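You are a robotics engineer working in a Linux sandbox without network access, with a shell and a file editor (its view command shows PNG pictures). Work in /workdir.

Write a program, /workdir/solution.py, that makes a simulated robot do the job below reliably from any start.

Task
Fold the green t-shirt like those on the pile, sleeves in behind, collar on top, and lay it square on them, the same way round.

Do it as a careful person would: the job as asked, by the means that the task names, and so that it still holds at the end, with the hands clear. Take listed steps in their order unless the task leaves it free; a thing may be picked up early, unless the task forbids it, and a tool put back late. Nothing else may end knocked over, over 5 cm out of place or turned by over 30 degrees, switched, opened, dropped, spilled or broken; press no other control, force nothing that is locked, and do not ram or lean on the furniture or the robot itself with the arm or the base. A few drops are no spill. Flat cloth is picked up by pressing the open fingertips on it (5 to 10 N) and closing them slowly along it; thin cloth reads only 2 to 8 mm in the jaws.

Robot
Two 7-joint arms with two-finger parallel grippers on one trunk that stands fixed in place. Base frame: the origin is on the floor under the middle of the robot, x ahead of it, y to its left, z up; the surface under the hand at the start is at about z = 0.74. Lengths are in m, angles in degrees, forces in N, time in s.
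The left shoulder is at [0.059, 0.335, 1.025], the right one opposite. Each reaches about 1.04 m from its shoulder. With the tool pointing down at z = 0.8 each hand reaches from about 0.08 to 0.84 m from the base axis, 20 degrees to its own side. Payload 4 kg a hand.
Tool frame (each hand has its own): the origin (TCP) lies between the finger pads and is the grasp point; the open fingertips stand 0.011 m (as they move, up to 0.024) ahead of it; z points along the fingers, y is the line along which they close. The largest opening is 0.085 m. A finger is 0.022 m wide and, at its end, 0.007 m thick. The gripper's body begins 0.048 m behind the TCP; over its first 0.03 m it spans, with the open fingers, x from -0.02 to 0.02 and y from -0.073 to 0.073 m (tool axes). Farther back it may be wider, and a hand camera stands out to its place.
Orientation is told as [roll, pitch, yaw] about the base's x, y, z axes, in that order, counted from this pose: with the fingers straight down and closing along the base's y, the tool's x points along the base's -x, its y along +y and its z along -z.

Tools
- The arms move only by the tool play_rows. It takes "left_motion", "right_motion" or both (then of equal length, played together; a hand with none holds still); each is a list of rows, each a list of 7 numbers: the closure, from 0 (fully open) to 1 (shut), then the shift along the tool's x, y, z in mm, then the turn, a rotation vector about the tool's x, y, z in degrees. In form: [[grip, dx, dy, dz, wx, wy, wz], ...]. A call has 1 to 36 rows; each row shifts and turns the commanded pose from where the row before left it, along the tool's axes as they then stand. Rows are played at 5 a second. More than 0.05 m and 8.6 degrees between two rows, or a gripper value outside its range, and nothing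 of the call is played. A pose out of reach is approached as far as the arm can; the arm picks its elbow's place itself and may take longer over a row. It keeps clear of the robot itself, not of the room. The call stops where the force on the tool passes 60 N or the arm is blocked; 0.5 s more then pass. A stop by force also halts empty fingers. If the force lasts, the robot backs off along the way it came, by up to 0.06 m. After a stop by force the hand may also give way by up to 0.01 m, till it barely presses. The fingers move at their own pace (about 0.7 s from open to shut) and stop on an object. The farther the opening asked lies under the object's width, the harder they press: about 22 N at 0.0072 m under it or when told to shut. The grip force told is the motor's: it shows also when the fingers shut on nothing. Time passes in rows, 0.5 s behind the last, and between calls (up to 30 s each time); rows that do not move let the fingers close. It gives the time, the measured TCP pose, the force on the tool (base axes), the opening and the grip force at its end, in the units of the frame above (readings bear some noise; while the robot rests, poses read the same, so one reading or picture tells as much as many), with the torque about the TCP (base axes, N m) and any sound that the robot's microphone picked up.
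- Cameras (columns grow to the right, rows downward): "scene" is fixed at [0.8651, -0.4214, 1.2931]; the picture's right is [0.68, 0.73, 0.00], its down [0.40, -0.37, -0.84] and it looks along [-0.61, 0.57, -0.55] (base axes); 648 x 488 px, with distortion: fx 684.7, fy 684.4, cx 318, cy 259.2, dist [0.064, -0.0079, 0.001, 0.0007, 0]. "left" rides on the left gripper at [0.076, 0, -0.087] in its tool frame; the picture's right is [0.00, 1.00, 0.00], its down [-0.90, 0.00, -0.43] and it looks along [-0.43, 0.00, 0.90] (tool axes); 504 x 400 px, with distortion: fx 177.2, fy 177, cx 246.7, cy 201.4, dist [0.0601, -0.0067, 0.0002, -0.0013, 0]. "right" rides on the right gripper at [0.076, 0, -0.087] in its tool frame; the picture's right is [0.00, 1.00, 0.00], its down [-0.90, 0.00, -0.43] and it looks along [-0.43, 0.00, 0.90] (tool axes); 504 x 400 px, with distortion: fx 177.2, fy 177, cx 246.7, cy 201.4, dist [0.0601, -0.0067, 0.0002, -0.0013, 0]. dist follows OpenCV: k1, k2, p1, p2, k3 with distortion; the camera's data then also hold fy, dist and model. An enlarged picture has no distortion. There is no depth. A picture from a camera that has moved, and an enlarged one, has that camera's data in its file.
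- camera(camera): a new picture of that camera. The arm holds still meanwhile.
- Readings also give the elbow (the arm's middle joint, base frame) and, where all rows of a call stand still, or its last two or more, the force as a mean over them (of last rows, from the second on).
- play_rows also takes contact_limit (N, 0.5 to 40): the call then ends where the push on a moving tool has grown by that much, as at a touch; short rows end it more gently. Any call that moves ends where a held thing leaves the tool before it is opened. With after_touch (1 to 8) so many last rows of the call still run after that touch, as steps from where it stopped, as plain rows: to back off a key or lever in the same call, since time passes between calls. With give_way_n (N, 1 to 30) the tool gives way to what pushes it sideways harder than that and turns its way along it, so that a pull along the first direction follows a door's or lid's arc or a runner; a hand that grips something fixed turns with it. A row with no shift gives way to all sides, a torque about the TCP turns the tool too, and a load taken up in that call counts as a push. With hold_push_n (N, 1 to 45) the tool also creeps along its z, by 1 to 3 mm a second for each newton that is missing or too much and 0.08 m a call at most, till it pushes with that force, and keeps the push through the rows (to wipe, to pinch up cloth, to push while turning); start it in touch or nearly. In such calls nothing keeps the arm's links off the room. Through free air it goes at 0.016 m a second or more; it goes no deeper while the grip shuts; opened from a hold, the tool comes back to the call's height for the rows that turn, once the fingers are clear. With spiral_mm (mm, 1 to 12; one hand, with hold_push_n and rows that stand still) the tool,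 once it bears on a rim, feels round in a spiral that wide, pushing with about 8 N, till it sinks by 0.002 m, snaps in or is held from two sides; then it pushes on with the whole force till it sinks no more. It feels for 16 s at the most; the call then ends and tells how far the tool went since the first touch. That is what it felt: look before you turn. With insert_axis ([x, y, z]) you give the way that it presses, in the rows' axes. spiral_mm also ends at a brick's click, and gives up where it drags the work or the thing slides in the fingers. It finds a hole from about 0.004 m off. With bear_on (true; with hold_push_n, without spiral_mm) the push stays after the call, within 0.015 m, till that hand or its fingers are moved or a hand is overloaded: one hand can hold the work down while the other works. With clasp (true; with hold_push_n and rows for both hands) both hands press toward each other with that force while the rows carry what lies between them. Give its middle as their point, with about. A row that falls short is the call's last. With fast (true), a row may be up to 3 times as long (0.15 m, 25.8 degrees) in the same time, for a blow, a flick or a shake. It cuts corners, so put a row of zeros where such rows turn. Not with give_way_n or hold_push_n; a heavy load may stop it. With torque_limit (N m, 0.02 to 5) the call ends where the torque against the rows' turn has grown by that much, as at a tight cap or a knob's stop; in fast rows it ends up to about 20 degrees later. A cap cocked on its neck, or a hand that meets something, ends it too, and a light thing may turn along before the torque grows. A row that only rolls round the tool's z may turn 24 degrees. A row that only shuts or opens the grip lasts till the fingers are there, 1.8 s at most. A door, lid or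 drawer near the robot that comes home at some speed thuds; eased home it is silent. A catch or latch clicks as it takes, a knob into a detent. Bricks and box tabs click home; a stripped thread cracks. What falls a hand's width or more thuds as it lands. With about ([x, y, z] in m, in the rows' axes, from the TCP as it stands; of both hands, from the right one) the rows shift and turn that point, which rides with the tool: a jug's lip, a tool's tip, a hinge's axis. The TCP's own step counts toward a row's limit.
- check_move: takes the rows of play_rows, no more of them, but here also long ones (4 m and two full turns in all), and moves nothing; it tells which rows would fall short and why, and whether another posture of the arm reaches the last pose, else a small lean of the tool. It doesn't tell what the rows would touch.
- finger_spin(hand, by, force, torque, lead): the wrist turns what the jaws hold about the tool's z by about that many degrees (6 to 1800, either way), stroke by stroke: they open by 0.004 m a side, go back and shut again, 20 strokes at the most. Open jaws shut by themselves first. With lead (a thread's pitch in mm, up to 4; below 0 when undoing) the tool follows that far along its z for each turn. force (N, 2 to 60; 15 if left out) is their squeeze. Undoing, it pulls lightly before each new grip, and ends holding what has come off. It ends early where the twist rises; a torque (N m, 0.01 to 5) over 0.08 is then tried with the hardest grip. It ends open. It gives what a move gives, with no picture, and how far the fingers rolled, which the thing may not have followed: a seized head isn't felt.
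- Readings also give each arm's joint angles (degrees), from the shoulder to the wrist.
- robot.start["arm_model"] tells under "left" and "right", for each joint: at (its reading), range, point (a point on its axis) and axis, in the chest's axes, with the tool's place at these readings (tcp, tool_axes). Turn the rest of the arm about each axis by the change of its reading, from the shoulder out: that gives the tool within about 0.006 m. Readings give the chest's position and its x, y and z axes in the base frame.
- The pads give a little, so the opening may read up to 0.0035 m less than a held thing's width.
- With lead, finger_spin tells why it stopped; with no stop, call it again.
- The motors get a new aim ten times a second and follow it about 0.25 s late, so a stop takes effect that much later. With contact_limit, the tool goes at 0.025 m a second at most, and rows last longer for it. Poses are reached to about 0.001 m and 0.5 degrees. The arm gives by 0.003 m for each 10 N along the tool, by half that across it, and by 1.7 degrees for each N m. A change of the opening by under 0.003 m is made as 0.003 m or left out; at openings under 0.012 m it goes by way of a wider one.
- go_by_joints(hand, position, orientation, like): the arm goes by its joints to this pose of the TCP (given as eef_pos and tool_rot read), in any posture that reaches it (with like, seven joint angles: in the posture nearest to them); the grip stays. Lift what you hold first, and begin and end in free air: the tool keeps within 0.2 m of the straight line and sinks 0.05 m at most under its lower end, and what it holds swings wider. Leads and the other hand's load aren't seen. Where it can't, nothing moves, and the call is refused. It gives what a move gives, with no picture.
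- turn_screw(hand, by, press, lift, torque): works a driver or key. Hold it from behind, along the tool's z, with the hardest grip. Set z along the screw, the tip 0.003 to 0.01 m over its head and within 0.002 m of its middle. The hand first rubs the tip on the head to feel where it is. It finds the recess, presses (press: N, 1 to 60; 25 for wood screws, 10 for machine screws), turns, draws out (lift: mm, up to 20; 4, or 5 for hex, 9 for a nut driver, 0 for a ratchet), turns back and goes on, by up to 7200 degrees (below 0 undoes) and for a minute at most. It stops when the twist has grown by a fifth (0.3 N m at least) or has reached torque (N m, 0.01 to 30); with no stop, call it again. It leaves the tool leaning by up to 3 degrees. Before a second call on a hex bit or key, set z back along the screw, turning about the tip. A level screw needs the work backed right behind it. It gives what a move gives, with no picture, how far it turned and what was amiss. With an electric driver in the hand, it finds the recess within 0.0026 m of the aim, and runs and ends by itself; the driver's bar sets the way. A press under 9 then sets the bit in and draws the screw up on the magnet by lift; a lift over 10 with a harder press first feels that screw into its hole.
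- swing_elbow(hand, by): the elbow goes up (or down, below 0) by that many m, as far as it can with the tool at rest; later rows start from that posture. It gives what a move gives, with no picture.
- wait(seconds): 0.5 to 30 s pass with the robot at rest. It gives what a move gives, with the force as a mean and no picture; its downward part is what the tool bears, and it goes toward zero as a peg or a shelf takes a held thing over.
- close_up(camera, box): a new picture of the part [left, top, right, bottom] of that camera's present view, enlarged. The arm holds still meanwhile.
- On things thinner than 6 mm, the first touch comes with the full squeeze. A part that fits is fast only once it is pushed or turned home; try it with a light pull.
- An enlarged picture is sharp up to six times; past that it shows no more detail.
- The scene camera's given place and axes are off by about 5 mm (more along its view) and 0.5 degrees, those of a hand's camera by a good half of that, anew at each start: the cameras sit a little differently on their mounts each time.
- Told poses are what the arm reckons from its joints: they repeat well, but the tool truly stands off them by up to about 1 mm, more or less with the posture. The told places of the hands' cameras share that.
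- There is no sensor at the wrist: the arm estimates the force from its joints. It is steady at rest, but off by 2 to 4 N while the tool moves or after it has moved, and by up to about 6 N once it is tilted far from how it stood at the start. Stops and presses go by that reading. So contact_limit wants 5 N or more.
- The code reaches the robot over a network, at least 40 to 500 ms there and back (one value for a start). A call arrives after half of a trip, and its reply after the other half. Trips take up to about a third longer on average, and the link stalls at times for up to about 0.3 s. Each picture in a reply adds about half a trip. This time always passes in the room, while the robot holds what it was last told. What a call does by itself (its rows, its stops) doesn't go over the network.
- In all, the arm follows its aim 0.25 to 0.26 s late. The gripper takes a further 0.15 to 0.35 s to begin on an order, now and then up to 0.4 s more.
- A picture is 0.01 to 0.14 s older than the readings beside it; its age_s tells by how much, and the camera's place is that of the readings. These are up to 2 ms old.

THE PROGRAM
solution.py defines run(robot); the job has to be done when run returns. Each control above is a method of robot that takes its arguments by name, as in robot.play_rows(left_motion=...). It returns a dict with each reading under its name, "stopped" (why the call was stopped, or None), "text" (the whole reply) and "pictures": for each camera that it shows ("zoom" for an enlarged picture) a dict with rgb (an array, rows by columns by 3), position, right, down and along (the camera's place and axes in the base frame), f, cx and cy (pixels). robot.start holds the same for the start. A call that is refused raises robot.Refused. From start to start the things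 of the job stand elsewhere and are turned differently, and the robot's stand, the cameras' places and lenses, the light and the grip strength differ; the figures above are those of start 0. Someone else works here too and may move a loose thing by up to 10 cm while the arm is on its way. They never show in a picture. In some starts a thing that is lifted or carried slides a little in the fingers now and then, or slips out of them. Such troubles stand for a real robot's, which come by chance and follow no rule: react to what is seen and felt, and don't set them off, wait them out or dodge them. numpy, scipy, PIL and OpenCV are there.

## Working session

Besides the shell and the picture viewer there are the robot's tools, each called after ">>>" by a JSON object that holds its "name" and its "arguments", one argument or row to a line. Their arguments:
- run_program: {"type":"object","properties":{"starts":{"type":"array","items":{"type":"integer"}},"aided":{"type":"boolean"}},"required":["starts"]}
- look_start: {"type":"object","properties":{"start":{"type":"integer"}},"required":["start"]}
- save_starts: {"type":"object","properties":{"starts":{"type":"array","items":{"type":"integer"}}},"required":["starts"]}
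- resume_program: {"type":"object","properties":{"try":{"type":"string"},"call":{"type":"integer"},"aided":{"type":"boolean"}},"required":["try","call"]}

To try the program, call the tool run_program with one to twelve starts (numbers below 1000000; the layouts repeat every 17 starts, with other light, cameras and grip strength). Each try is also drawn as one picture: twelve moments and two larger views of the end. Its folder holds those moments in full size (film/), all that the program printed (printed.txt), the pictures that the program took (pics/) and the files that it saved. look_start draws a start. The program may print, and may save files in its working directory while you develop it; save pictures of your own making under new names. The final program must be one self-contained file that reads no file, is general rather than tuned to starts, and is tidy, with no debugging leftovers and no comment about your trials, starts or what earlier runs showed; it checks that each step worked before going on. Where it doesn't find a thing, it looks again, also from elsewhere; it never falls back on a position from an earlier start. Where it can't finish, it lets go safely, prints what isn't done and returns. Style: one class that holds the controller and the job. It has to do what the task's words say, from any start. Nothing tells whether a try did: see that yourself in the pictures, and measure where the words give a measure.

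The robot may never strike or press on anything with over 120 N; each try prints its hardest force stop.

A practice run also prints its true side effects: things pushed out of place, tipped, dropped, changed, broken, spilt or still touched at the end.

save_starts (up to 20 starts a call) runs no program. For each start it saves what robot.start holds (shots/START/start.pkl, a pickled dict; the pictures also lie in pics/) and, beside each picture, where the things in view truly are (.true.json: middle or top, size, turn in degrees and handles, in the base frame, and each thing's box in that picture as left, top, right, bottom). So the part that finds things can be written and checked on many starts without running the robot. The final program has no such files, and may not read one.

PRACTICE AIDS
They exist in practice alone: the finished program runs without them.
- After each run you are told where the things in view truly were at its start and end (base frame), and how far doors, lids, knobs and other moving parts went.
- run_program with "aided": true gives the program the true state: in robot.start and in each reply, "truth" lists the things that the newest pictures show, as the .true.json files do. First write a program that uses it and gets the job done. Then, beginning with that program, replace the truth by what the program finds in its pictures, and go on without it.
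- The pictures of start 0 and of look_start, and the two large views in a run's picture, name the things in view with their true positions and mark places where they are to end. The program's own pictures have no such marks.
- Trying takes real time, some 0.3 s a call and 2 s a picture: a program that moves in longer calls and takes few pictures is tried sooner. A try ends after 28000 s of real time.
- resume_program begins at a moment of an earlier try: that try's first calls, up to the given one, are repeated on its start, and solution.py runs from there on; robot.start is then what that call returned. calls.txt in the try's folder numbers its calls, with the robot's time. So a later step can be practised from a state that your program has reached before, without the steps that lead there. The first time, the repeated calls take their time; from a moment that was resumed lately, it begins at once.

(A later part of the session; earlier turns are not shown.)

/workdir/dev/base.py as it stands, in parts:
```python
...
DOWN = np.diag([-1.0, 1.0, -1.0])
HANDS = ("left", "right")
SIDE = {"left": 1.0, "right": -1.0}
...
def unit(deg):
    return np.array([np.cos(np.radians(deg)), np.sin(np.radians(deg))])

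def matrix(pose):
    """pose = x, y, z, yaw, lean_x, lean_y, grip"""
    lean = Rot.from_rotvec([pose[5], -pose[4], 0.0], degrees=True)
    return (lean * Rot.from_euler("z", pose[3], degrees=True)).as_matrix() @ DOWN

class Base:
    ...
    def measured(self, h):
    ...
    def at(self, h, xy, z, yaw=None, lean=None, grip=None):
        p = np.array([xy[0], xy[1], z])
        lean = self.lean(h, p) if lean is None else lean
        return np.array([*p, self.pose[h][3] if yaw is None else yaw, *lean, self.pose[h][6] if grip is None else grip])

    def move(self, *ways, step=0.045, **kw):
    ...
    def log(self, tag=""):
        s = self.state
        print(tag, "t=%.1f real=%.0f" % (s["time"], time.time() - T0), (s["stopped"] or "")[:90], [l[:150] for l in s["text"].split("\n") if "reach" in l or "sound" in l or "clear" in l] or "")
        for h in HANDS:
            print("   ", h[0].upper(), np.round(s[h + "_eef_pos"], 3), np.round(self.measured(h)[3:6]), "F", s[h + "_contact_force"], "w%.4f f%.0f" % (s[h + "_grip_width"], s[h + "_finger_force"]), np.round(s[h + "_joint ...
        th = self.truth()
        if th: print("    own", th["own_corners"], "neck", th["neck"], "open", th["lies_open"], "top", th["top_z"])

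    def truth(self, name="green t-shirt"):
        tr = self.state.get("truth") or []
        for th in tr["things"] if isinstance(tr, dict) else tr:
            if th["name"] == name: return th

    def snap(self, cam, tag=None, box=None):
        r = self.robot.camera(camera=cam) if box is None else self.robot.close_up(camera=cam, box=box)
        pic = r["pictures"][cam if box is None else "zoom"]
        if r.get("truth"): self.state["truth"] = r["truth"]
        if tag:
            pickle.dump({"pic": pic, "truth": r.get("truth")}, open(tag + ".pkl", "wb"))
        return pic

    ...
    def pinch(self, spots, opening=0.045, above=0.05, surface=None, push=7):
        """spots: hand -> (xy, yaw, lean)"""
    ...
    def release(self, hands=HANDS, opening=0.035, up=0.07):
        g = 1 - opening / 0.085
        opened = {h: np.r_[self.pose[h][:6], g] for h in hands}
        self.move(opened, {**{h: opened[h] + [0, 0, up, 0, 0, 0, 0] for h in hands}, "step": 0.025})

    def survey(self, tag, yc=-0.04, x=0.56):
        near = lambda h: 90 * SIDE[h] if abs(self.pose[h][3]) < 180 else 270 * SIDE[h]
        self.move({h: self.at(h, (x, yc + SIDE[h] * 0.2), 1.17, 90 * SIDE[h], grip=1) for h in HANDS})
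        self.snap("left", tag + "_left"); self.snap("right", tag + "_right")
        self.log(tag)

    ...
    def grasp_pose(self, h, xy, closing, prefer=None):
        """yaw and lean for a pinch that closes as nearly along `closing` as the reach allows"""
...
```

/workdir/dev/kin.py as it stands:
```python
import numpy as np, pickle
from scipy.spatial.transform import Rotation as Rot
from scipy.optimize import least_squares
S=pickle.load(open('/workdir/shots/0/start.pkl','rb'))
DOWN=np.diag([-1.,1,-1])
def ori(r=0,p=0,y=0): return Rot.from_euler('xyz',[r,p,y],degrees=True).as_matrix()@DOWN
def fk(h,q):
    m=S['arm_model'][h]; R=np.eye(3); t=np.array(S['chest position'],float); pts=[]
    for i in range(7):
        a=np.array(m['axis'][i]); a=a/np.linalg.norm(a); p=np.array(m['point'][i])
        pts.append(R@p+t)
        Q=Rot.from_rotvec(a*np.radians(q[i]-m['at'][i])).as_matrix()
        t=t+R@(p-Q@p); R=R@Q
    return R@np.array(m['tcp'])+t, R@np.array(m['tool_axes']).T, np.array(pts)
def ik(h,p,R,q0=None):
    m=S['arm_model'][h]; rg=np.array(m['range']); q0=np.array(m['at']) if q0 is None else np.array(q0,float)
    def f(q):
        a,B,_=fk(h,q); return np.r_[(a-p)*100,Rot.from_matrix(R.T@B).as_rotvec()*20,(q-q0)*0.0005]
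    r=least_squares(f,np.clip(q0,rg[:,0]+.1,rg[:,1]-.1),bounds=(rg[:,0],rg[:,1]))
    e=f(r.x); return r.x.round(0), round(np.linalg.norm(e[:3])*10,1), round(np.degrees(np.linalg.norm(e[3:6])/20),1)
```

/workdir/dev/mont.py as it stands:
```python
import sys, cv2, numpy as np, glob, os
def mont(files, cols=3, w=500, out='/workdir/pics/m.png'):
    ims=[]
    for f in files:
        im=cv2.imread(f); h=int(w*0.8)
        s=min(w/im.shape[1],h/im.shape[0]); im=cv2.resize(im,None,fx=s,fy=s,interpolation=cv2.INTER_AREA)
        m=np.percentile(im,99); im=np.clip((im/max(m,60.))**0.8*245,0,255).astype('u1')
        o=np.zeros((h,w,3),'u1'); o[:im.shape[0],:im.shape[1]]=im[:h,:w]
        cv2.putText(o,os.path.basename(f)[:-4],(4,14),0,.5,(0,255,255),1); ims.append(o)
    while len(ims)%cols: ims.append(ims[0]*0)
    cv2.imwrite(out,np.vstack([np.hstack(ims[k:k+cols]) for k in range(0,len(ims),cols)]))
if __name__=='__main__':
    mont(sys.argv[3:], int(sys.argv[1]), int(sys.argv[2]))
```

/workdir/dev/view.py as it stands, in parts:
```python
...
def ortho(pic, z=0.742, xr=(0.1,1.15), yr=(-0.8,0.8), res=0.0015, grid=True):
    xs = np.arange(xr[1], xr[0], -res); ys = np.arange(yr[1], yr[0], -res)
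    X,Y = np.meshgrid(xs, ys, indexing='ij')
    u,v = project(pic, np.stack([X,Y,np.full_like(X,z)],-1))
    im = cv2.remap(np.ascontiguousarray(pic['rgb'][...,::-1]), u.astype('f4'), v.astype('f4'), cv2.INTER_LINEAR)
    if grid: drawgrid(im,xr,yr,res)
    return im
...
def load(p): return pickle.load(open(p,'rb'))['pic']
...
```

View /workdir/pics/o.png

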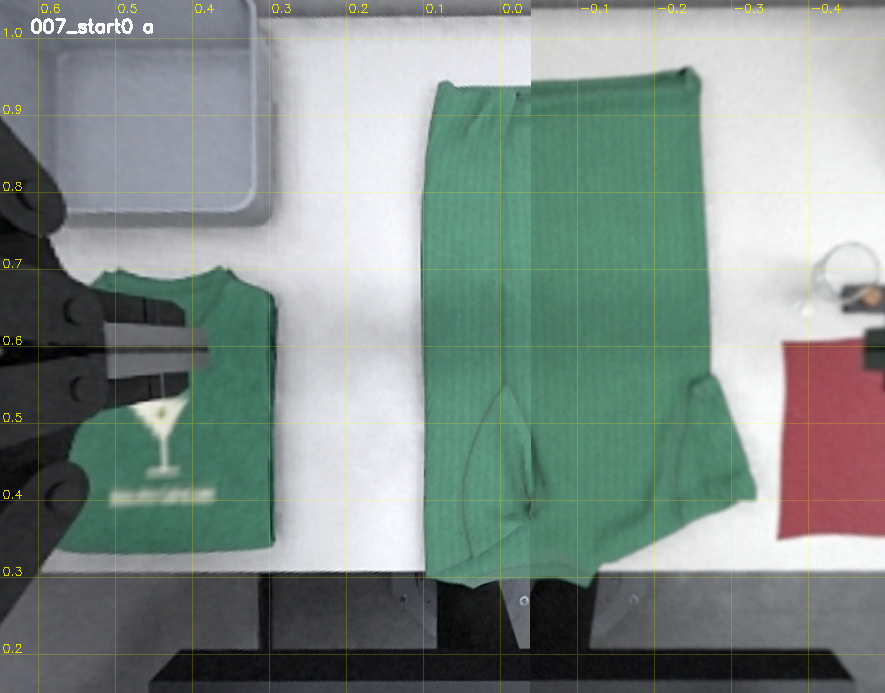

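View /workdir/pics/m.png

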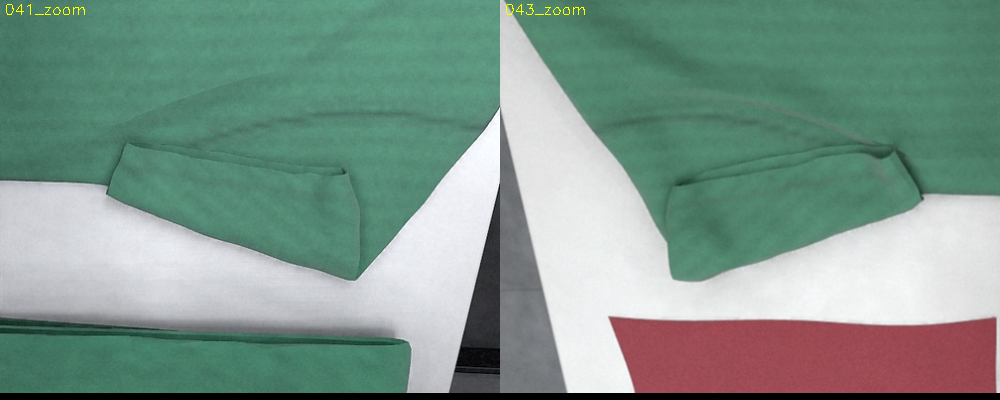

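```bash
cd /workdir; cat >> dev/kin.py <<'EOF'
def chain(h,q):
    p,R,pts=fk(h,q)
    return np.array([pts[1],pts[3],pts[5],p])
def segd(a,b,c,d):
    s=np.linspace(0,1,30)[:,None]; A=a+s*(b-a); B=c+s*(d-c)
    return np.linalg.norm(A[:,None]-B[None],axis=-1).min()
def clear(ql,qr):
    L,R=chain('left',ql),chain('right',qr)
    return np.array([[segd(L[i],L[i+1],R[j],R[j+1]) for j in range(3)] for i in range(3)]).round(3)
EOF
python3 -c "
import sys; sys.path.insert(0,'dev')
from kin import *
np.set_printoptions(precision=3,suppress=True)
for ql,qr in [([4,80,-39,28,51,54,-26],[72,66,36,54,-35,68,-42]),([32,46,-43,56,32,80,-34],[18,55,36,46,-34,63,32]),([36,49,-38,46,28,90,-30],[10,61,22,26,-22,77,23])]:
    print(chain('left',ql)); print(chain('right',qr)); print(clear(ql,qr))
"; python3 dev/mont.py 4 380 runs/007_start0/film/*.png
```

```text
[[0.06  0.335 1.024]
 [0.473 0.308 1.102]
 [0.758 0.19  1.041]
 [0.896 0.19  0.763]]
[[ 0.065 -0.332  1.024]
 [ 0.186  0.035  1.192]
 [ 0.401  0.232  1.076]
 [ 0.406  0.235  0.767]]
[[0.323 0.082 0.082]
 [0.407 0.108 0.108]
 [0.612 0.361 0.359]]
[[ 0.063  0.335  1.024]
 [ 0.318  0.177  1.32 ]
 [ 0.438 -0.113  1.308]
 [ 0.466 -0.144  1.001]]
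[[ 0.062 -0.335  1.024]
 [ 0.392 -0.229  1.263]
 [ 0.703 -0.262  1.235]
 [ 0.824 -0.252  0.95 ]]
[[0.417 0.417 0.591]
 [0.133 0.129 0.313]
 [0.122 0.115 0.293]]
[[ 0.063  0.334  1.024]
 [ 0.319  0.15   1.304]
 [ 0.46  -0.131  1.315]
 [ 0.465 -0.138  1.006]]
[[ 0.061 -0.335  1.024]
 [ 0.425 -0.272  1.226]
 [ 0.738 -0.263  1.25 ]
 [ 0.832 -0.247  0.955]]
[[0.442 0.442 0.591]
 [0.17  0.164 0.315]
 [0.144 0.138 0.306]]
```

View /workdir/pics/m.png

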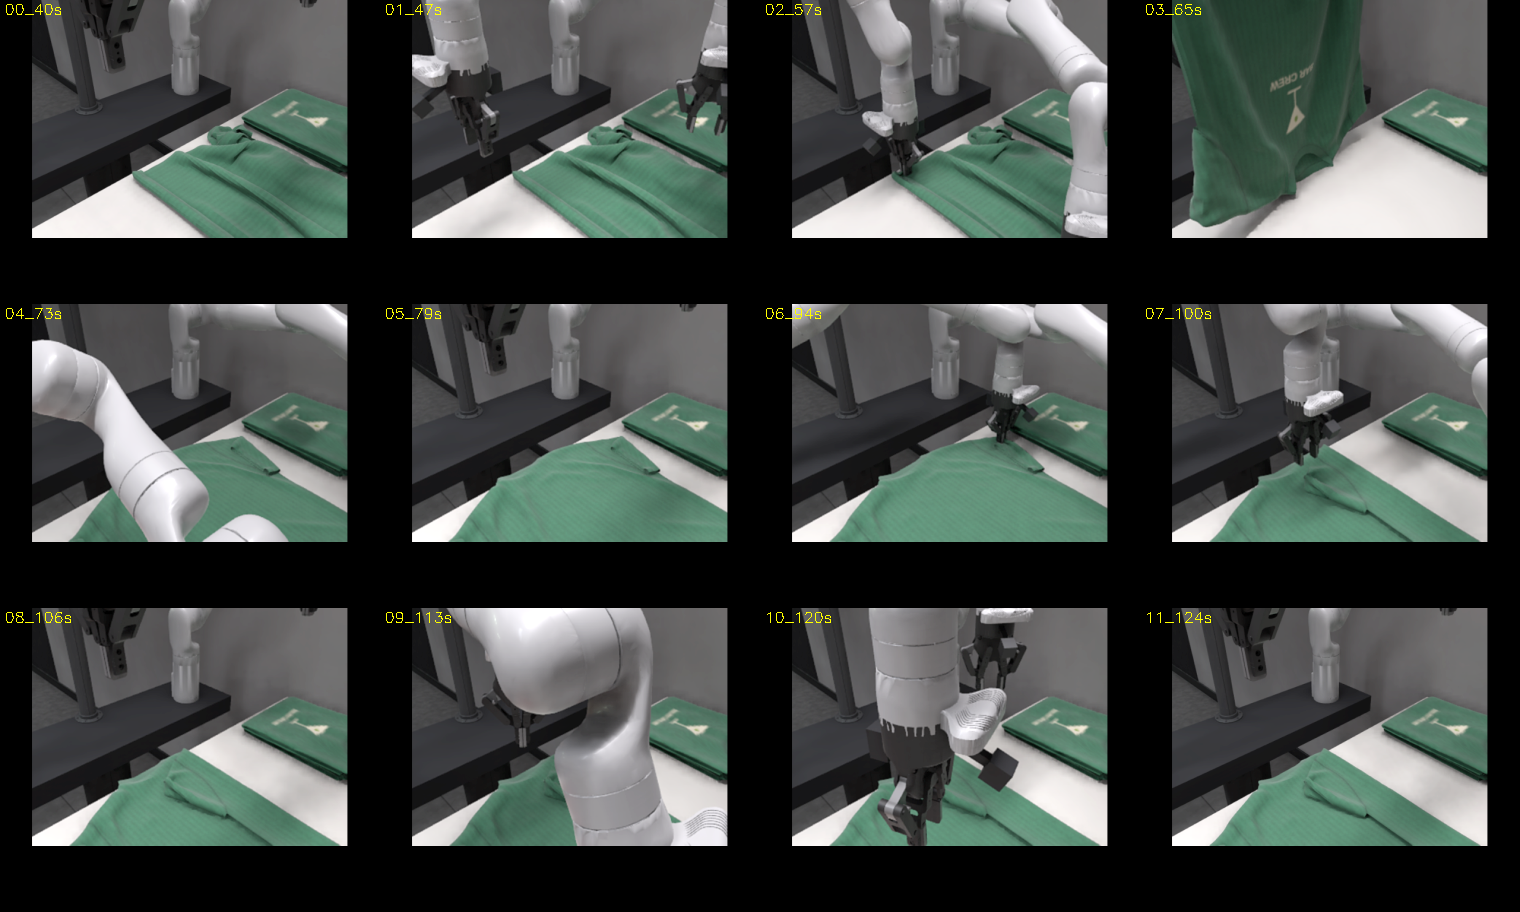

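```bash
cd /workdir; cat runs/007_start0/calls.txt | sed -n '27,42p'; cat >> dev/base.py <<'EOF'

    def posture(self, h, pose, swivel=-15):
        R = matrix(pose)
        wrist = pose[:3] - 0.31 * R[:, 2] - self.shoulder[h]
        a, b, d = 0.421, 0.314, min(np.linalg.norm(wrist), 0.73)
        az = np.degrees(np.arctan2(wrist[1], wrist[0]))
        q2 = 90 - np.degrees(np.arcsin(wrist[2] / d) + np.arccos((a * a + d * d - b * b) / (2 * a * d)))
        q4 = 180 - np.degrees(np.arccos((a * a + b * b - d * d) / (2 * a * b)))
        q6 = 180 - q2 - q4 - np.hypot(*pose[4:6])
        like = [-SIDE[h] * az, q2, swivel, q4, 0, q6, 180 + SIDE[h] * (az - pose[3])]
        rpy = Rot.from_matrix(R @ DOWN).as_euler("xyz", degrees=True)
        self.state = self.robot.go_by_joints(hand=h, position=pose[:3].tolist(), orientation=rpy.tolist(), like=[float(v) for v in like])
        self.pose[h] = np.r_[self.measured(h)[:6], self.pose[h][6]]
        print("like", np.round(like))

    def azimuth(self, h, xy):
        d = np.asarray(xy[:2]) - self.shoulder[h][:2]
        return np.degrees(np.arctan2(d[1], d[0]))
EOF
cat > dev/e7.py <<'EOF'
def run(robot):
    b = Base(robot)
    pR, pL, line = (0.915, -0.245), (0.408, -0.315), -0.175
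    az = b.azimuth("left", pL)
    spots = {"right": (np.array(pR), *b.grasp_pose("right", pR, 90)), "left": (np.array(pL), az + 180, 40 * unit(az))}
    b.posture("right", b.at("right", (0.8, -0.28), 0.9, spots["right"][1], (30, 0)), -30)
    b.log("R")
    b.posture("left", b.at("left", (0.4, -0.15), 0.88, spots["left"][1], spots["left"][2]))
    b.log("L")
    b.pinch(spots, opening=0.035)
    pts = {"right": pR, "left": pL}
    start = {h: b.pose[h].copy() for h in HANDS}
    ways = []
    n = 10
    for k in range(1, n + 1):
        s = (1 - np.cos(np.pi * k / n)) / 2
        way = {}
        for h in HANDS:
            r = line - pts[h][1]
            xy = start[h][:2] + [0, 2 * r * s]
            z = start[h][2] + 0.012 * k / n + 0.65 * r * np.sin(np.pi * k / n)
            way[h] = b.at(h, xy, z, lean=None if h == "right" else start[h][4:6] * (1 - k / n))
        ways.append(way)
    b.move(*ways, step=0.03)
    b.log("folded")
    b.release()
    b.move({"left": b.at("left", (0.45, 0.1), 1.0), "right": b.at("right", (0.65, -0.25), 1.0)})
    b.survey("b")
    # hem
    pts = {"left": (0.922, 0.075), "right": (0.93, -0.165)}
    spots = {h: (np.array(p), *b.grasp_pose(h, p, 90)) for h, p in pts.items()}
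    b.move({h: b.at(h, s[0] - [0.05, 0], 0.9, s[1], None, 0.5) for h, s in spots.items()})
    b.pinch(spots, opening=0.04)
    start = {h: b.pose[h].copy() for h in HANDS}
    ways = []
    n = 14
    line = 0.667
    for k in range(1, n + 1):
        s = (1 - np.cos(np.pi * k / n)) / 2
        way = {}
        for h in HANDS:
            r = pts[h][0] - line
            xy = start[h][:2] + [-2 * r * s, SIDE[h] * 0.015 * k / n]
            z = start[h][2] + 0.02 * k / n + 0.6 * r * np.sin(np.pi * k / n)
            way[h] = b.at(h, xy, z, lean=start[h][4:6])
        ways.append(way)
    b.move(*ways, step=0.04)
    b.log("hem")
    b.release()
    b.survey("c")
EOF
cat dev/base.py dev/e7.py > solution.py
```

```text
27 79.6 s camera
28 79.9 s close_up
29 80.2 s camera
30 80.5 s close_up
31 84.9 s play_rows
32 86.6 s play_rows
33 94.3 s play_rows
34 98.6 s play_rows
35 100.1 s play_rows
36 102.6 s play_rows
37 106.2 s play_rows
38 106.4 s camera
39 106.7 s camera
40 109.5 s play_rows
41 110.9 s play_rows
42 113.4 s play_rows
```

>>> {"name": "resume_program", "arguments": {
  "try": "007_start0",
  "call": 39,
  "aided": true
}}

```text
start 0: the program ran to its end; ended at 171 s after 18 calls; force stops 0; side effects: none; picture: runs/008_start0/film.png
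truly, at the start (base frame, m): green t-shirt middle [0.545, -0.055, 0.753], its own corners (two of the hem, then the upper outer ends) [[0.748, -0.272, 0.742], [0.734, 0.151, 0.741], [0.41, 0.195, 0.751], [0.444, -0.291, 0.777]], the middle of its top edge [0.408, -0.049, 0.742], 45% lying open; small martini glass middle [0.667, -0.395, 0.796], turned 90.0 degrees; folded green t-shirt middle [0.523, 0.426, 0.769], turned -89.0 degrees; napkin middle [0.479, -0.495, 0.74], its own corners [[0.345, -0.359, 0.741], [0.341, -0.619, 0.742], [0.604, -0.626, 0.741], [0.608, -0.366, 0.741]], 100% lying open; folded green t-shirt middle [0.541, 0.431, 0.749], turned -91.0 degrees; carafe stopper middle [0.66, -0.468, 0.758], turned 90.0 degrees; small holder middle [0.66, -0.496, 0.746], turned -90.0 degrees; atomiser cap middle [0.66, -0.522, 0.764], turned 90.0 degrees
truly, at the end (base frame, m): green t-shirt middle [0.488, -0.033, 0.753], its own corners (two of the hem, then the upper outer ends) [[0.379, -0.01, 0.773], [0.405, -0.092, 0.796], [0.411, -0.006, 0.752], [0.407, -0.06, 0.749]], the middle of its top edge [0.299, -0.044, 0.742], 26% lying open; small martini glass middle [0.667, -0.395, 0.796], turned 90.0 degrees
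  5  79  -8  23  12  50 -10]
    own [[0.923, -0.038, 0.767], [0.948, -0.242, 0.756], [0.408, -0.308, 0.763], [0.4, -0.056, 0.754]] neck [0.298, -0.044, 0.741] open 0.69 top 0.781
folded t=131.1 real=302  
    L [ 0.414 -0.042  0.779] [118.  -0.   0.] F [1.6, -1.3, 6.6] w0.0032 f21 [42 46 -6 91  7 44 10]
    R [ 0.922 -0.104  0.773] [-180.   35.    9.] F [-1.6, 1.4, 3.0] w0.0040 f22 [ 13  77  -8  30  11  37 -19]
    own [[0.923, -0.038, 0.766], [0.948, -0.102, 0.763], [0.409, -0.028, 0.785], [0.403, -0.058, 0.746]] neck [0.298, -0.044, 0.741] open 0.48 top 0.79
b t=140.2 real=330  
    L [0.559 0.16  1.17 ] [90.  6. -2.] F [-1.3, -0.9, -0.7] w0.0000 f18 [ 13  28 -12  48   6  99  68]
    R [ 0.56  -0.24   1.171] [-90.   4.   1.] F [-0.8, 0.4, -0.9] w0.0000 f17 [ -5  29 -32  49  16 102  71]
    own [[0.923, -0.038, 0.766], [0.951, -0.081, 0.753], [0.413, 0.003, 0.773], [0.405, -0.058, 0.75]] neck [0.298, -0.044, 0.741] open 0.48 top 0.797
down t=146.1 real=342  
    L [0.923 0.075 0.768] [178.  38.  -1.] F [0.5, -0.7, 0.8] w0.0391 f0 [ 23  80  14  26   0  39 -23]
    R [ 0.931 -0.165  0.77 ] [-180.   34.    0.] F [0.1, 1.9, 0.0] w0.0401 f0 [ 13  79  -2  26  14  42 -20]
    own [[0.924, -0.037, 0.765], [0.951, -0.082, 0.753], [0.413, 0.003, 0.773], [0.405, -0.058, 0.75]] neck [0.298, -0.044, 0.741] open 0.48 top 0.797
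pinched t=154.2 real=409  
    L [0.931 0.073 0.766] [178.  38.  -1.] F [-1.2, -0.4, 7.6] w0.0040 f5 [ 22  82  15  21   0  41 -23]
    R [ 0.937 -0.162  0.769] [-180.   35.   -0.] F [-2.9, 3.2, 7.9] w0.0025 f22 [ 13  81  -2  22  14  44 -20]
    own [[0.94, -0.024, 0.759], [0.959, -0.095, 0.761], [0.417, 0.002, 0.773], [0.407, -0.059, 0.75]] neck [0.299, -0.044, 0.742] open 0.49 top 0.797
hem t=163.8 real=500  
    L [0.42  0.09  0.783] [178.  38.  -1.] F [2.8, -3.4, 4.0] w0.0036 f4 [ 84  48  42 138  -4 -21 -54]
    R [ 0.41  -0.178  0.785] [-180.   34.   -0.] F [-1.3, 3.2, -1.9] w0.0025 f22 [  -5   83  -85  145  113  107 -138]
    own [[0.396, -0.004, 0.782], [0.421, -0.103, 0.796], [0.411, -0.005, 0.748], [0.407, -0.06, 0.749]] neck [0.299, -0.044, 0.742] open 0.27 top 0.799
c t=170.0 real=530  
    L [0.558 0.161 1.171] [90.  6. -2.] F [0.2, -0.9, -0.1] w0.0000 f16 [17 27 -3 49  1 98 70]
    R [ 0.561 -0.241  1.17 ] [-90.   4.   1.] F [-1.3, -0.3, -1.6] w0.0000 f17 [-17  48 -98  49  61 118  47]
    own [[0.379, -0.01, 0.773], [0.405, -0.092, 0.796], [0.411, -0.006, 0.752], [0.407, -0.06, 0.749]] neck [0.299, -0.044, 0.742] open 0.26 top 0.802
```

```bash
cd /workdir; r=$(ls runs | tail -1); head -c 1800 runs/$r/printed.txt; python3 dev/view.py $r b c; tail -3 runs/$r/calls.txt
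```

```text
like [  5.  47. -30.  70.   0.  33.  -5.]
R t=113.0 real=149  
    L [0.561 0.16  1.17 ] [90.  6. -2.] F [0.2, -0.1, -0.2] w0.0000 f18 [ -5  38 -68  46  41 106  50]
    R [ 0.801 -0.28   0.9  ] [-180.   30.   -0.] F [-1.1, 0.7, -1.4] w0.0000 f16 [  1  48  -8  70  15  34 -15]
    own [[0.92, -0.028, 0.767], [0.94, -0.24, 0.756], [0.404, -0.292, 0.757], [0.396, -0.052, 0.753]] neck [0.297, -0.041, 0.739] open 0.69 top 0.781
like [ 51.  32. -15. 115.   0.  -7.  10.]
L t=119.5 real=160  
    L [ 0.4  -0.15  0.88] [118.  19. -35.] F [0.8, -0.1, 0.5] w0.0000 f18 [ 43  33 -11 115  12  -7  -1]
    R [ 0.8  -0.28  0.9 ] [-180.   30.   -0.] F [-1.2, 0.5, -1.4] w0.0000 f16 [  1  48  -8  70  15  34 -15]
    own [[0.92, -0.028, 0.767], [0.94, -0.24, 0.756], [0.404, -0.292, 0.757], [0.396, -0.052, 0.753]] neck [0.297, -0.041, 0.739] open 0.69 top 0.781
down t=122.3 real=183  
    L [ 0.408 -0.315  0.768] [118.  19. -35.] F [0.9, -1.9, 1.8] w0.0352 f0 [61 56  0 88  4 -4 -4]
    R [ 0.915 -0.245  0.771] [-180.   28.    0.] F [0.2, 1.1, -1.1] w0.0355 f0 [  5  77  -8  27  13  48 -11]
    own [[0.919, -0.028, 0.767], [0.944, -0.239, 0.752], [0.405, -0.293, 0.756], [0.396, -0.052, 0.753]] neck [0.297, -0.041, 0.739] open 0.69 top 0.781
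pinched t=126.6 real=255  
    L [ 0.413 -0.322  0.768] [119.  20. -36.] F [1.3, 1.5, 7.7] w0.0036 f22 [62 57  1 87  4 -4 -4]
    R [ 0.923 -0.242  0.768] [-180.   29.    1.] F [-2.8, 1.8, 6.6] w0.0044 f22 [  5  79  -8  23  12  50 -10]
    own [[0.923, -0.038, 0.767], [0.948, -0.242, 0.756], [0.408, -0.308, 0.763], [0.4, -0.056, 0.754]] neck [0.298, -0.044, 0.741] open 0.69 top 0.781
folded t=131.1 real=302  
    L [ 0.414 -0.042  0.779] [118.  -0.   0.] F [1.6, -1.3, 6.6] w0.0032 f21 [42 46 -6 91  7 44 10]
    R [ 0.922 -0.104  0.773] [-180.   35.    9.] F 55 170.0 s play_rows
56 170.2 s camera
57 170.5 s camera
```

View /workdir/pics/o.png

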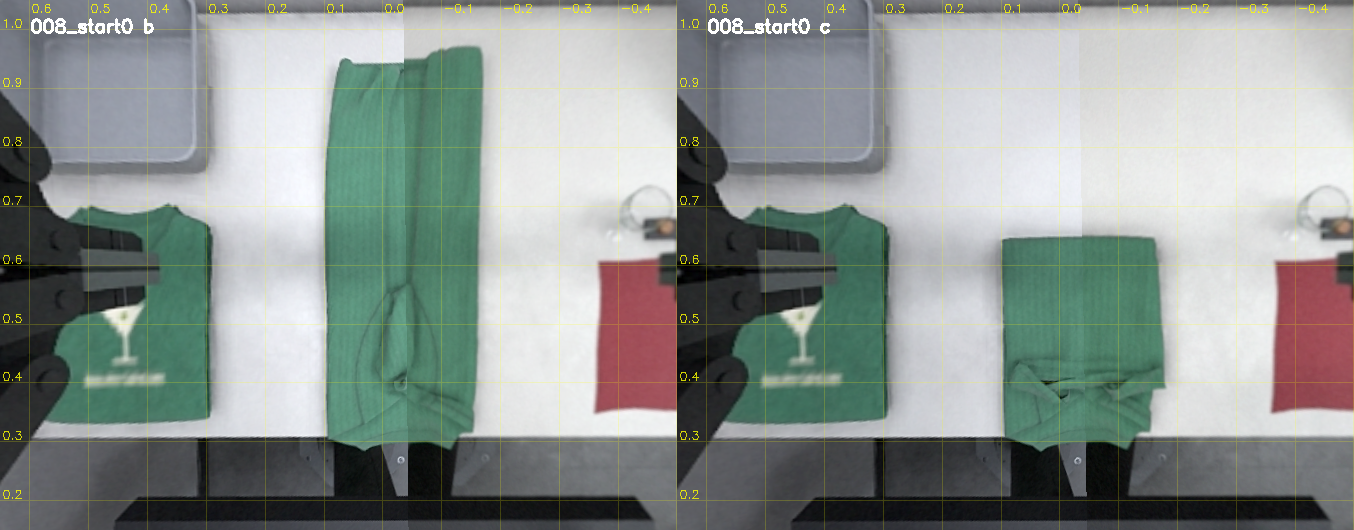

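```bash
cd /workdir; cat > dev/e8.py <<'EOF'
def run(robot):
    b = Base(robot)
    pts = {"left": (0.638, 0.083), "right": (0.642, -0.143)}
    spots = {"left": (np.array(pts["left"]), 90, (0, 0)), "right": (np.array(pts["right"]), -270, (0, 0))}
    for h in ("right", "left"):
        b.posture(h, b.at(h, (0.6, pts[h][1] + 0.08 * SIDE[h]), 0.9, spots[h][1], (0, 0)))
    b.pinch(spots, opening=0.05, above=0.06)
    w = 0.228
    def bar(x, y, z, **k):
        return {"left": b.at("left", (x, y + w / 2), z), "right": b.at("right", (x, y - w / 2), z), **k}
    b.move(bar(0.635, -0.03, 0.81, step=0.015), bar(0.55, -0.03, 0.98), bar(0.42, -0.03, 1.12), bar(0.42, -0.03, 1.19))
    b.log("up"); b.snap("scene")
    b.move(bar(0.55, 0.2, 1.19, step=0.03), bar(0.70, 0.426, 1.19, step=0.025), bar(0.72, 0.426, 1.18, rows=5))
    b.log("over"); b.snap("scene"); b.snap("left"); b.snap("right")
    b.move(bar(0.72, 0.426, 1.13, step=0.02), bar(0.55, 0.426, 0.97, step=0.03), bar(0.40, 0.426, 0.84, step=0.03), bar(0.345, 0.426, 0.812, step=0.015))
    b.log("laid"); b.snap("scene")
    b.release(opening=0.04)
    b.move({"right": b.at("right", (0.45, -0.1), 1.0), "left": b.at("left", (0.45, 0.45), 1.0)})
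    b.move({"left": b.at("left", (0.52, 0.42), 1.15, 90)})
    b.snap("left", "d_left"); b.snap("scene")
    b.log("end")
EOF
cat dev/base.py dev/e8.py > solution.py
```

```text
(no output)
```

>>> {"name": "resume_program", "arguments": {
  "try": "008_start0",
  "call": 57,
  "aided": true
}}

```text
start 0: the program ran to its end; ended at 212 s after 17 calls; force stops 0; side effects: none; picture: runs/009_start0/film.png
truly, at the start (base frame, m): green t-shirt middle [0.545, -0.055, 0.753], its own corners (two of the hem, then the upper outer ends) [[0.748, -0.272, 0.742], [0.734, 0.151, 0.741], [0.41, 0.195, 0.751], [0.444, -0.291, 0.777]], the middle of its top edge [0.408, -0.049, 0.742], 45% lying open; small martini glass middle [0.667, -0.395, 0.796], turned 90.0 degrees; folded green t-shirt middle [0.523, 0.426, 0.769], turned -89.0 degrees; napkin middle [0.479, -0.495, 0.74], its own corners [[0.345, -0.359, 0.741], [0.341, -0.619, 0.742], [0.604, -0.626, 0.741], [0.608, -0.366, 0.741]], 100% lying open; folded green t-shirt middle [0.541, 0.431, 0.749], turned -91.0 degrees; carafe stopper middle [0.66, -0.468, 0.758], turned 90.0 degrees; small holder middle [0.66, -0.496, 0.746], turned -90.0 degrees; atomiser cap middle [0.66, -0.522, 0.764], turned 90.0 degrees
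truly, at the end (base frame, m): green t-shirt middle [0.503, 0.428, 0.791], its own corners (two of the hem, then the upper outer ends) [[0.61, 0.556, 0.803], [0.606, 0.313, 0.806], [0.6, 0.437, 0.785], [0.623, 0.452, 0.792]], the middle of its top edge [0.69, 0.404, 0.781], 31% lying open; folded green t-shirt middle [0.523, 0.426, 0.769], turned -89.0 degrees; folded green t-shirt middle [0.54, 0.431, 0.749], turned -91.0 degrees
like [  12.   40.  -15.   76.    0.   64. -102.]
like [ 18.  42. -15.  72.   0.  66.  72.]
down t=183.6 real=423  
    L [0.639 0.083 0.768] [90.  0.  0.] F [0.0, -0.4, 6.6] w0.0503 f1 [20 60 -7 62  7 59 63]
    R [ 0.644 -0.143  0.769] [-270.   -0.   -0.] F [-1.2, -0.7, 4.8] w0.0503 f2 [  15   57   -5   67    5   56 -111]
    own [[0.379, -0.01, 0.773], [0.405, -0.091, 0.796], [0.411, -0.006, 0.752], [0.407, -0.06, 0.75]] neck [0.299, -0.044, 0.742] open 0.26 top 0.802
pinched t=187.1 real=462  
    L [0.637 0.083 0.772] [90.  0. -0.] F [-1.7, 0.4, 7.2] w0.0076 f16 [20 59 -7 62  7 59 63]
    R [ 0.643 -0.142  0.772] [-270.    1.    0.] F [0.7, 0.3, 6.5] w0.0068 f13 [  15   56   -5   68    5   55 -111]
    own [[0.388, -0.004, 0.769], [0.414, -0.091, 0.794], [0.422, -0.004, 0.752], [0.414, -0.059, 0.75]] neck [0.307, -0.042, 0.742] open 0.26 top 0.801
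up t=190.8 real=501  
    L [0.419 0.084 1.187] [90.  3. -2.] F [0.8, -0.5, -1.3] w0.0065 f13 [ 26  15 -13  63   3  98  53]
    R [ 0.42  -0.144  1.186] [-270.    1.    1.] F [-0.4, -0.3, -1.7] w0.0051 f22 [  22   12   -8   67    2   99 -119]
    own [[0.414, 0.048, 0.885], [0.406, -0.145, 0.861], [0.403, -0.018, 0.904], [0.427, -0.042, 0.898]] neck [0.444, -0.046, 0.805] open 0.07 top 1.179
over t=196.8 real=545  
    L [0.721 0.539 1.182] [90. 23.  7.] F [-0.4, -0.7, -0.2] w0.0065 f12 [-18  41  -3  26   2  88 107]
    R [0.721 0.313 1.18 ] [-270.   44.   43.] F [-1.3, 1.0, -3.5] w0.0047 f22 [  42   54   -7   26    8   38 -136]
    own [[0.719, 0.538, 0.876], [0.735, 0.326, 0.875], [0.725, 0.432, 0.913], [0.741, 0.445, 0.883]] neck [0.757, 0.39, 0.818] open 0.08 top 1.193
laid t=203.0 real=601  
    L [0.345 0.541 0.814] [90.  0.  0.] F [3.7, -1.2, 4.4] w0.0065 f12 [-38  28  -2 122   1  30 126]
    R [0.347 0.315 0.817] [-270.    0.    0.] F [2.5, 0.2, 4.9] w0.0051 f22 [  65   69   -5   30    5   80 -158]
    own [[0.61, 0.556, 0.804], [0.606, 0.313, 0.806], [0.6, 0.437, 0.785], [0.622, 0.452, 0.793]] neck [0.691, 0.404, 0.781] open 0.31 top 0.819
end t=211.0 real=638  
    L [0.519 0.42  1.15 ] [90.  0.  0.] F [-1.1, -0.3, 0.3] w0.0405 f0 [-16  22  -8  60   3  98  99]
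    R [ 0.449 -0.1    0.999] [-270.    0.    0.] F [-1.0, 0.6, -1.0] w0.0401 f0 [  27   22   -4   88    2   70 -122]
    own [[0.61, 0.556, 0.803], [0.606, 0.313, 0.806], [0.6, 0.437, 0.785], [0.623, 0.452, 0.792]] neck [0.69, 0.404, 0.781] open 0.31 top 0.819
```

```bash
cd /workdir; r=$(ls runs | tail -1); head -c 1500 runs/$r/printed.txt; python3 dev/mont.py 4 380 $(ls runs/$r/pics/*.png | tail -7)
```

```text
like [  12.   40.  -15.   76.    0.   64. -102.]
like [ 18.  42. -15.  72.   0.  66.  72.]
down t=183.6 real=423  
    L [0.639 0.083 0.768] [90.  0.  0.] F [0.0, -0.4, 6.6] w0.0503 f1 [20 60 -7 62  7 59 63]
    R [ 0.644 -0.143  0.769] [-270.   -0.   -0.] F [-1.2, -0.7, 4.8] w0.0503 f2 [  15   57   -5   67    5   56 -111]
    own [[0.379, -0.01, 0.773], [0.405, -0.091, 0.796], [0.411, -0.006, 0.752], [0.407, -0.06, 0.75]] neck [0.299, -0.044, 0.742] open 0.26 top 0.802
pinched t=187.1 real=462  
    L [0.637 0.083 0.772] [90.  0. -0.] F [-1.7, 0.4, 7.2] w0.0076 f16 [20 59 -7 62  7 59 63]
    R [ 0.643 -0.142  0.772] [-270.    1.    0.] F [0.7, 0.3, 6.5] w0.0068 f13 [  15   56   -5   68    5   55 -111]
    own [[0.388, -0.004, 0.769], [0.414, -0.091, 0.794], [0.422, -0.004, 0.752], [0.414, -0.059, 0.75]] neck [0.307, -0.042, 0.742] open 0.26 top 0.801
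up t=190.8 real=501  
    L [0.419 0.084 1.187] [90.  3. -2.] F [0.8, -0.5, -1.3] w0.0065 f13 [ 26  15 -13  63   3  98  53]
    R [ 0.42  -0.144  1.186] [-270.    1.    1.] F [-0.4, -0.3, -1.7] w0.0051 f22 [  22   12   -8   67    2   99 -119]
    own [[0.414, 0.048, 0.885], [0.406, -0.145, 0.861], [0.403, -0.018, 0.904], [0.427, -0.042, 0.898]] neck [0.444, -0.046, 0.805] open 0.07 top 1.179
over t=196.8 real=545  
    L [0.721 0.539 1.182] [90. 23.  7.] F [-0.4, -0.7, -0.2] w0.0065 f12 [-18  41  -3  26   2  88 107]
    R [0.721 0.313 1.18 ] [-270.   44.   43.] F [-1.3, 1.0, -3.5] w0.0047 f22 [  42   54   -7   26    8   38 -136]
```

View /workdir/pics/m.png

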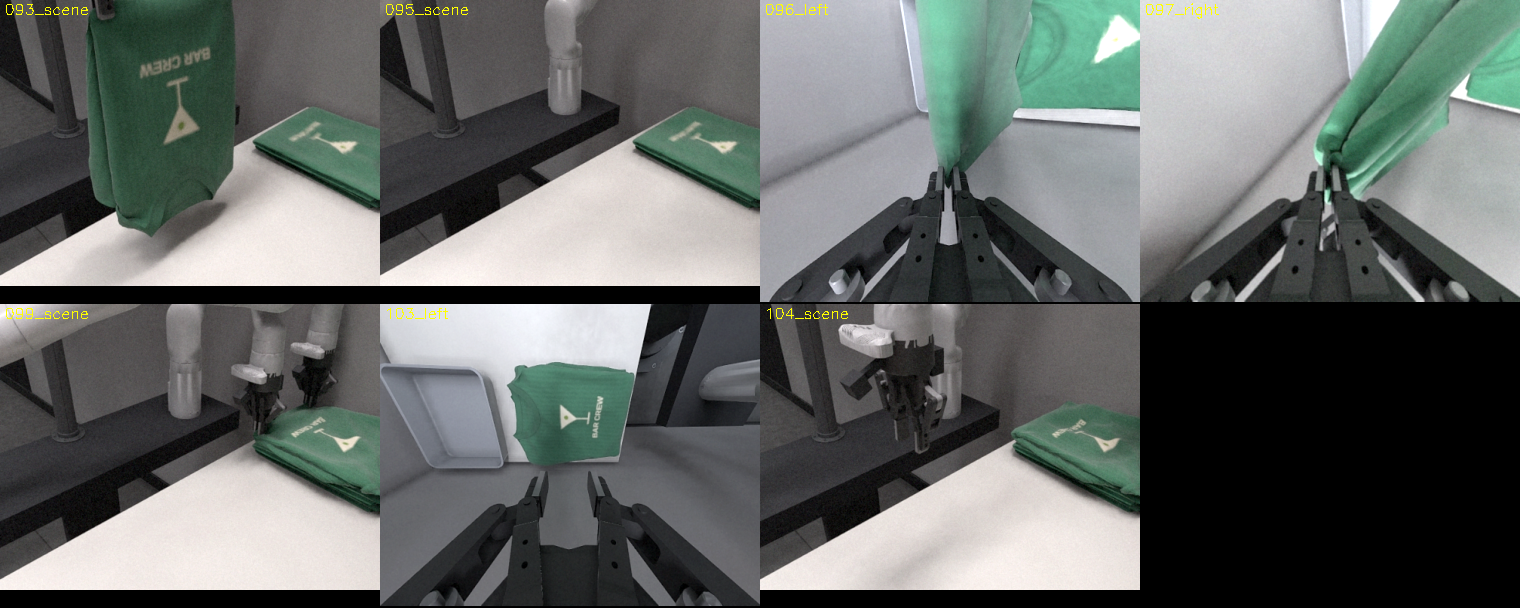

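```bash
cd /workdir; python3 -c "
import sys; sys.path.insert(0,'dev')
from view import *
def box(im,xr,yr,res,c=(0.523,0.426),yaw=1.0):
    a=np.radians(yaw); R=np.array([[np.cos(a),-np.sin(a)],[np.sin(a),np.cos(a)]])
    P=np.array([[1,1],[1,-1],[-1,-1],[-1,1]])*[.186,.143]@R.T+c
    cv2.polylines(im,[np.c_[(yr[1]-P[:,1])/res,(xr[1]-P[:,0])/res].round().astype('i4')],True,(255,0,255),1)
xr,yr,res=(.28,.78),(.22,.64),.0007
ims=[]
for p,z in ((load('runs/002_start0/a_left.pkl'),.779),(load('runs/009_start0/d_left.pkl'),.795)):
    a=ortho(p,z,xr,yr,res); a=np.clip(a*1.4,0,255).astype('u1'); box(a,xr,yr,res); ims.append(a)
cv2.imwrite('pics/o.png',np.hstack(ims))
"
```

```text
(no output)
```

View /workdir/pics/o.png

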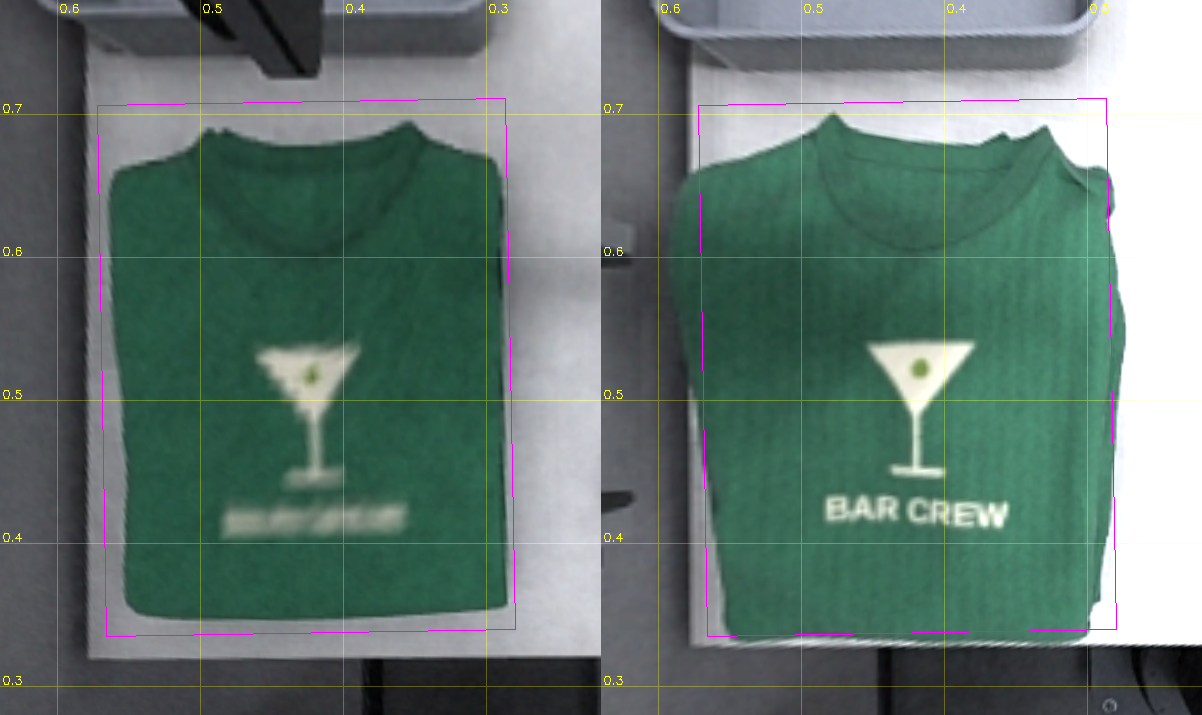

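```bash
cd /workdir; cat > dev/e9.py <<'EOF'
def run(robot):
    b = Base(robot)
    b.snap("left")
    th = b.truth()
    B, A = [np.array(c[:2]) for c in th["own_corners"][:2]]
    tr = b.state["truth"]; tr = tr["things"] if isinstance(tr, dict) else tr
    pile = max([t for t in tr if "folded" in t["name"]], key=lambda t: t["centre"][2])["centre"]
    edge = pile[0] - 0.218
    u = (A - B) / np.linalg.norm(A - B); n = np.array([u[1], -u[0]])
    ang = np.degrees(np.arctan2(u[1], u[0]))
    pts = {"left": A - 0.004 * u - 0.010 * n, "right": B + 0.008 * u - 0.002 * n}
    spots = {h: (p, *b.grasp_pose(h, p, ang)) for h, p in pts.items()}
    b.move({h: b.at(h, s[0], 0.95, s[1], s[2], 0.5) for h, s in spots.items()})
    b.pinch(spots, opening=0.04)
    b.snap("left"); b.snap("right")
    y1 = [spots[h][1] - (ang - 90) for h in HANDS]
    def hem(c, z, ang, w, **k):
        d = unit(90 + ang) * w / 2
        return {"left": b.at("left", np.array(c) + d, z, y1[0] + ang), "right": b.at("right", np.array(c) - d, z, y1[1] + ang), **k}
    c = (pts["left"] + pts["right"]) / 2
    xc = edge + 0.305
    y0 = min(pile[1] - 0.143 - 0.04, 0.14)
    W = 0.455
    b.move(hem(c, 0.82, ang - 90, np.linalg.norm(pts["left"] - pts["right"]), step=0.02), hem(c - [0.1, 0], 1.1, 0, 0.43), hem((xc - 0.03, c[1]), 1.42, 0, W))
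    b.log("up")
    b.move(*[hem((xc - 0.03 + 0.03 * a / 90, c[1] + a / 90 * (y0 - c[1])), 1.42, a, W) for a in (15, 30, 45, 60, 75, 90)], hem((xc, y0), 1.41, 90, W, rows=4))
    b.log("turned")
    b.move(hem((xc, y0), 1.37, 90, W), hem((xc, y0 - 0.39), 1.0, 90, W), hem((xc, y0 - 0.33), 1.0, 90, W, step=0.02), hem((xc, y0 - 0.14), 0.83, 90, W), hem((xc, y0 - 0.085), 0.785, 90, W, step=0.02))
    b.log("laid")
    b.release()
    b.move({h: b.at(h, (0.5, 0.2 * SIDE[h]), 1.0) for h in HANDS})
    b.survey("a", yc=-0.03, x=xc)
EOF
cat dev/base.py dev/e9.py > solution.py
```

```text
(no output)
```

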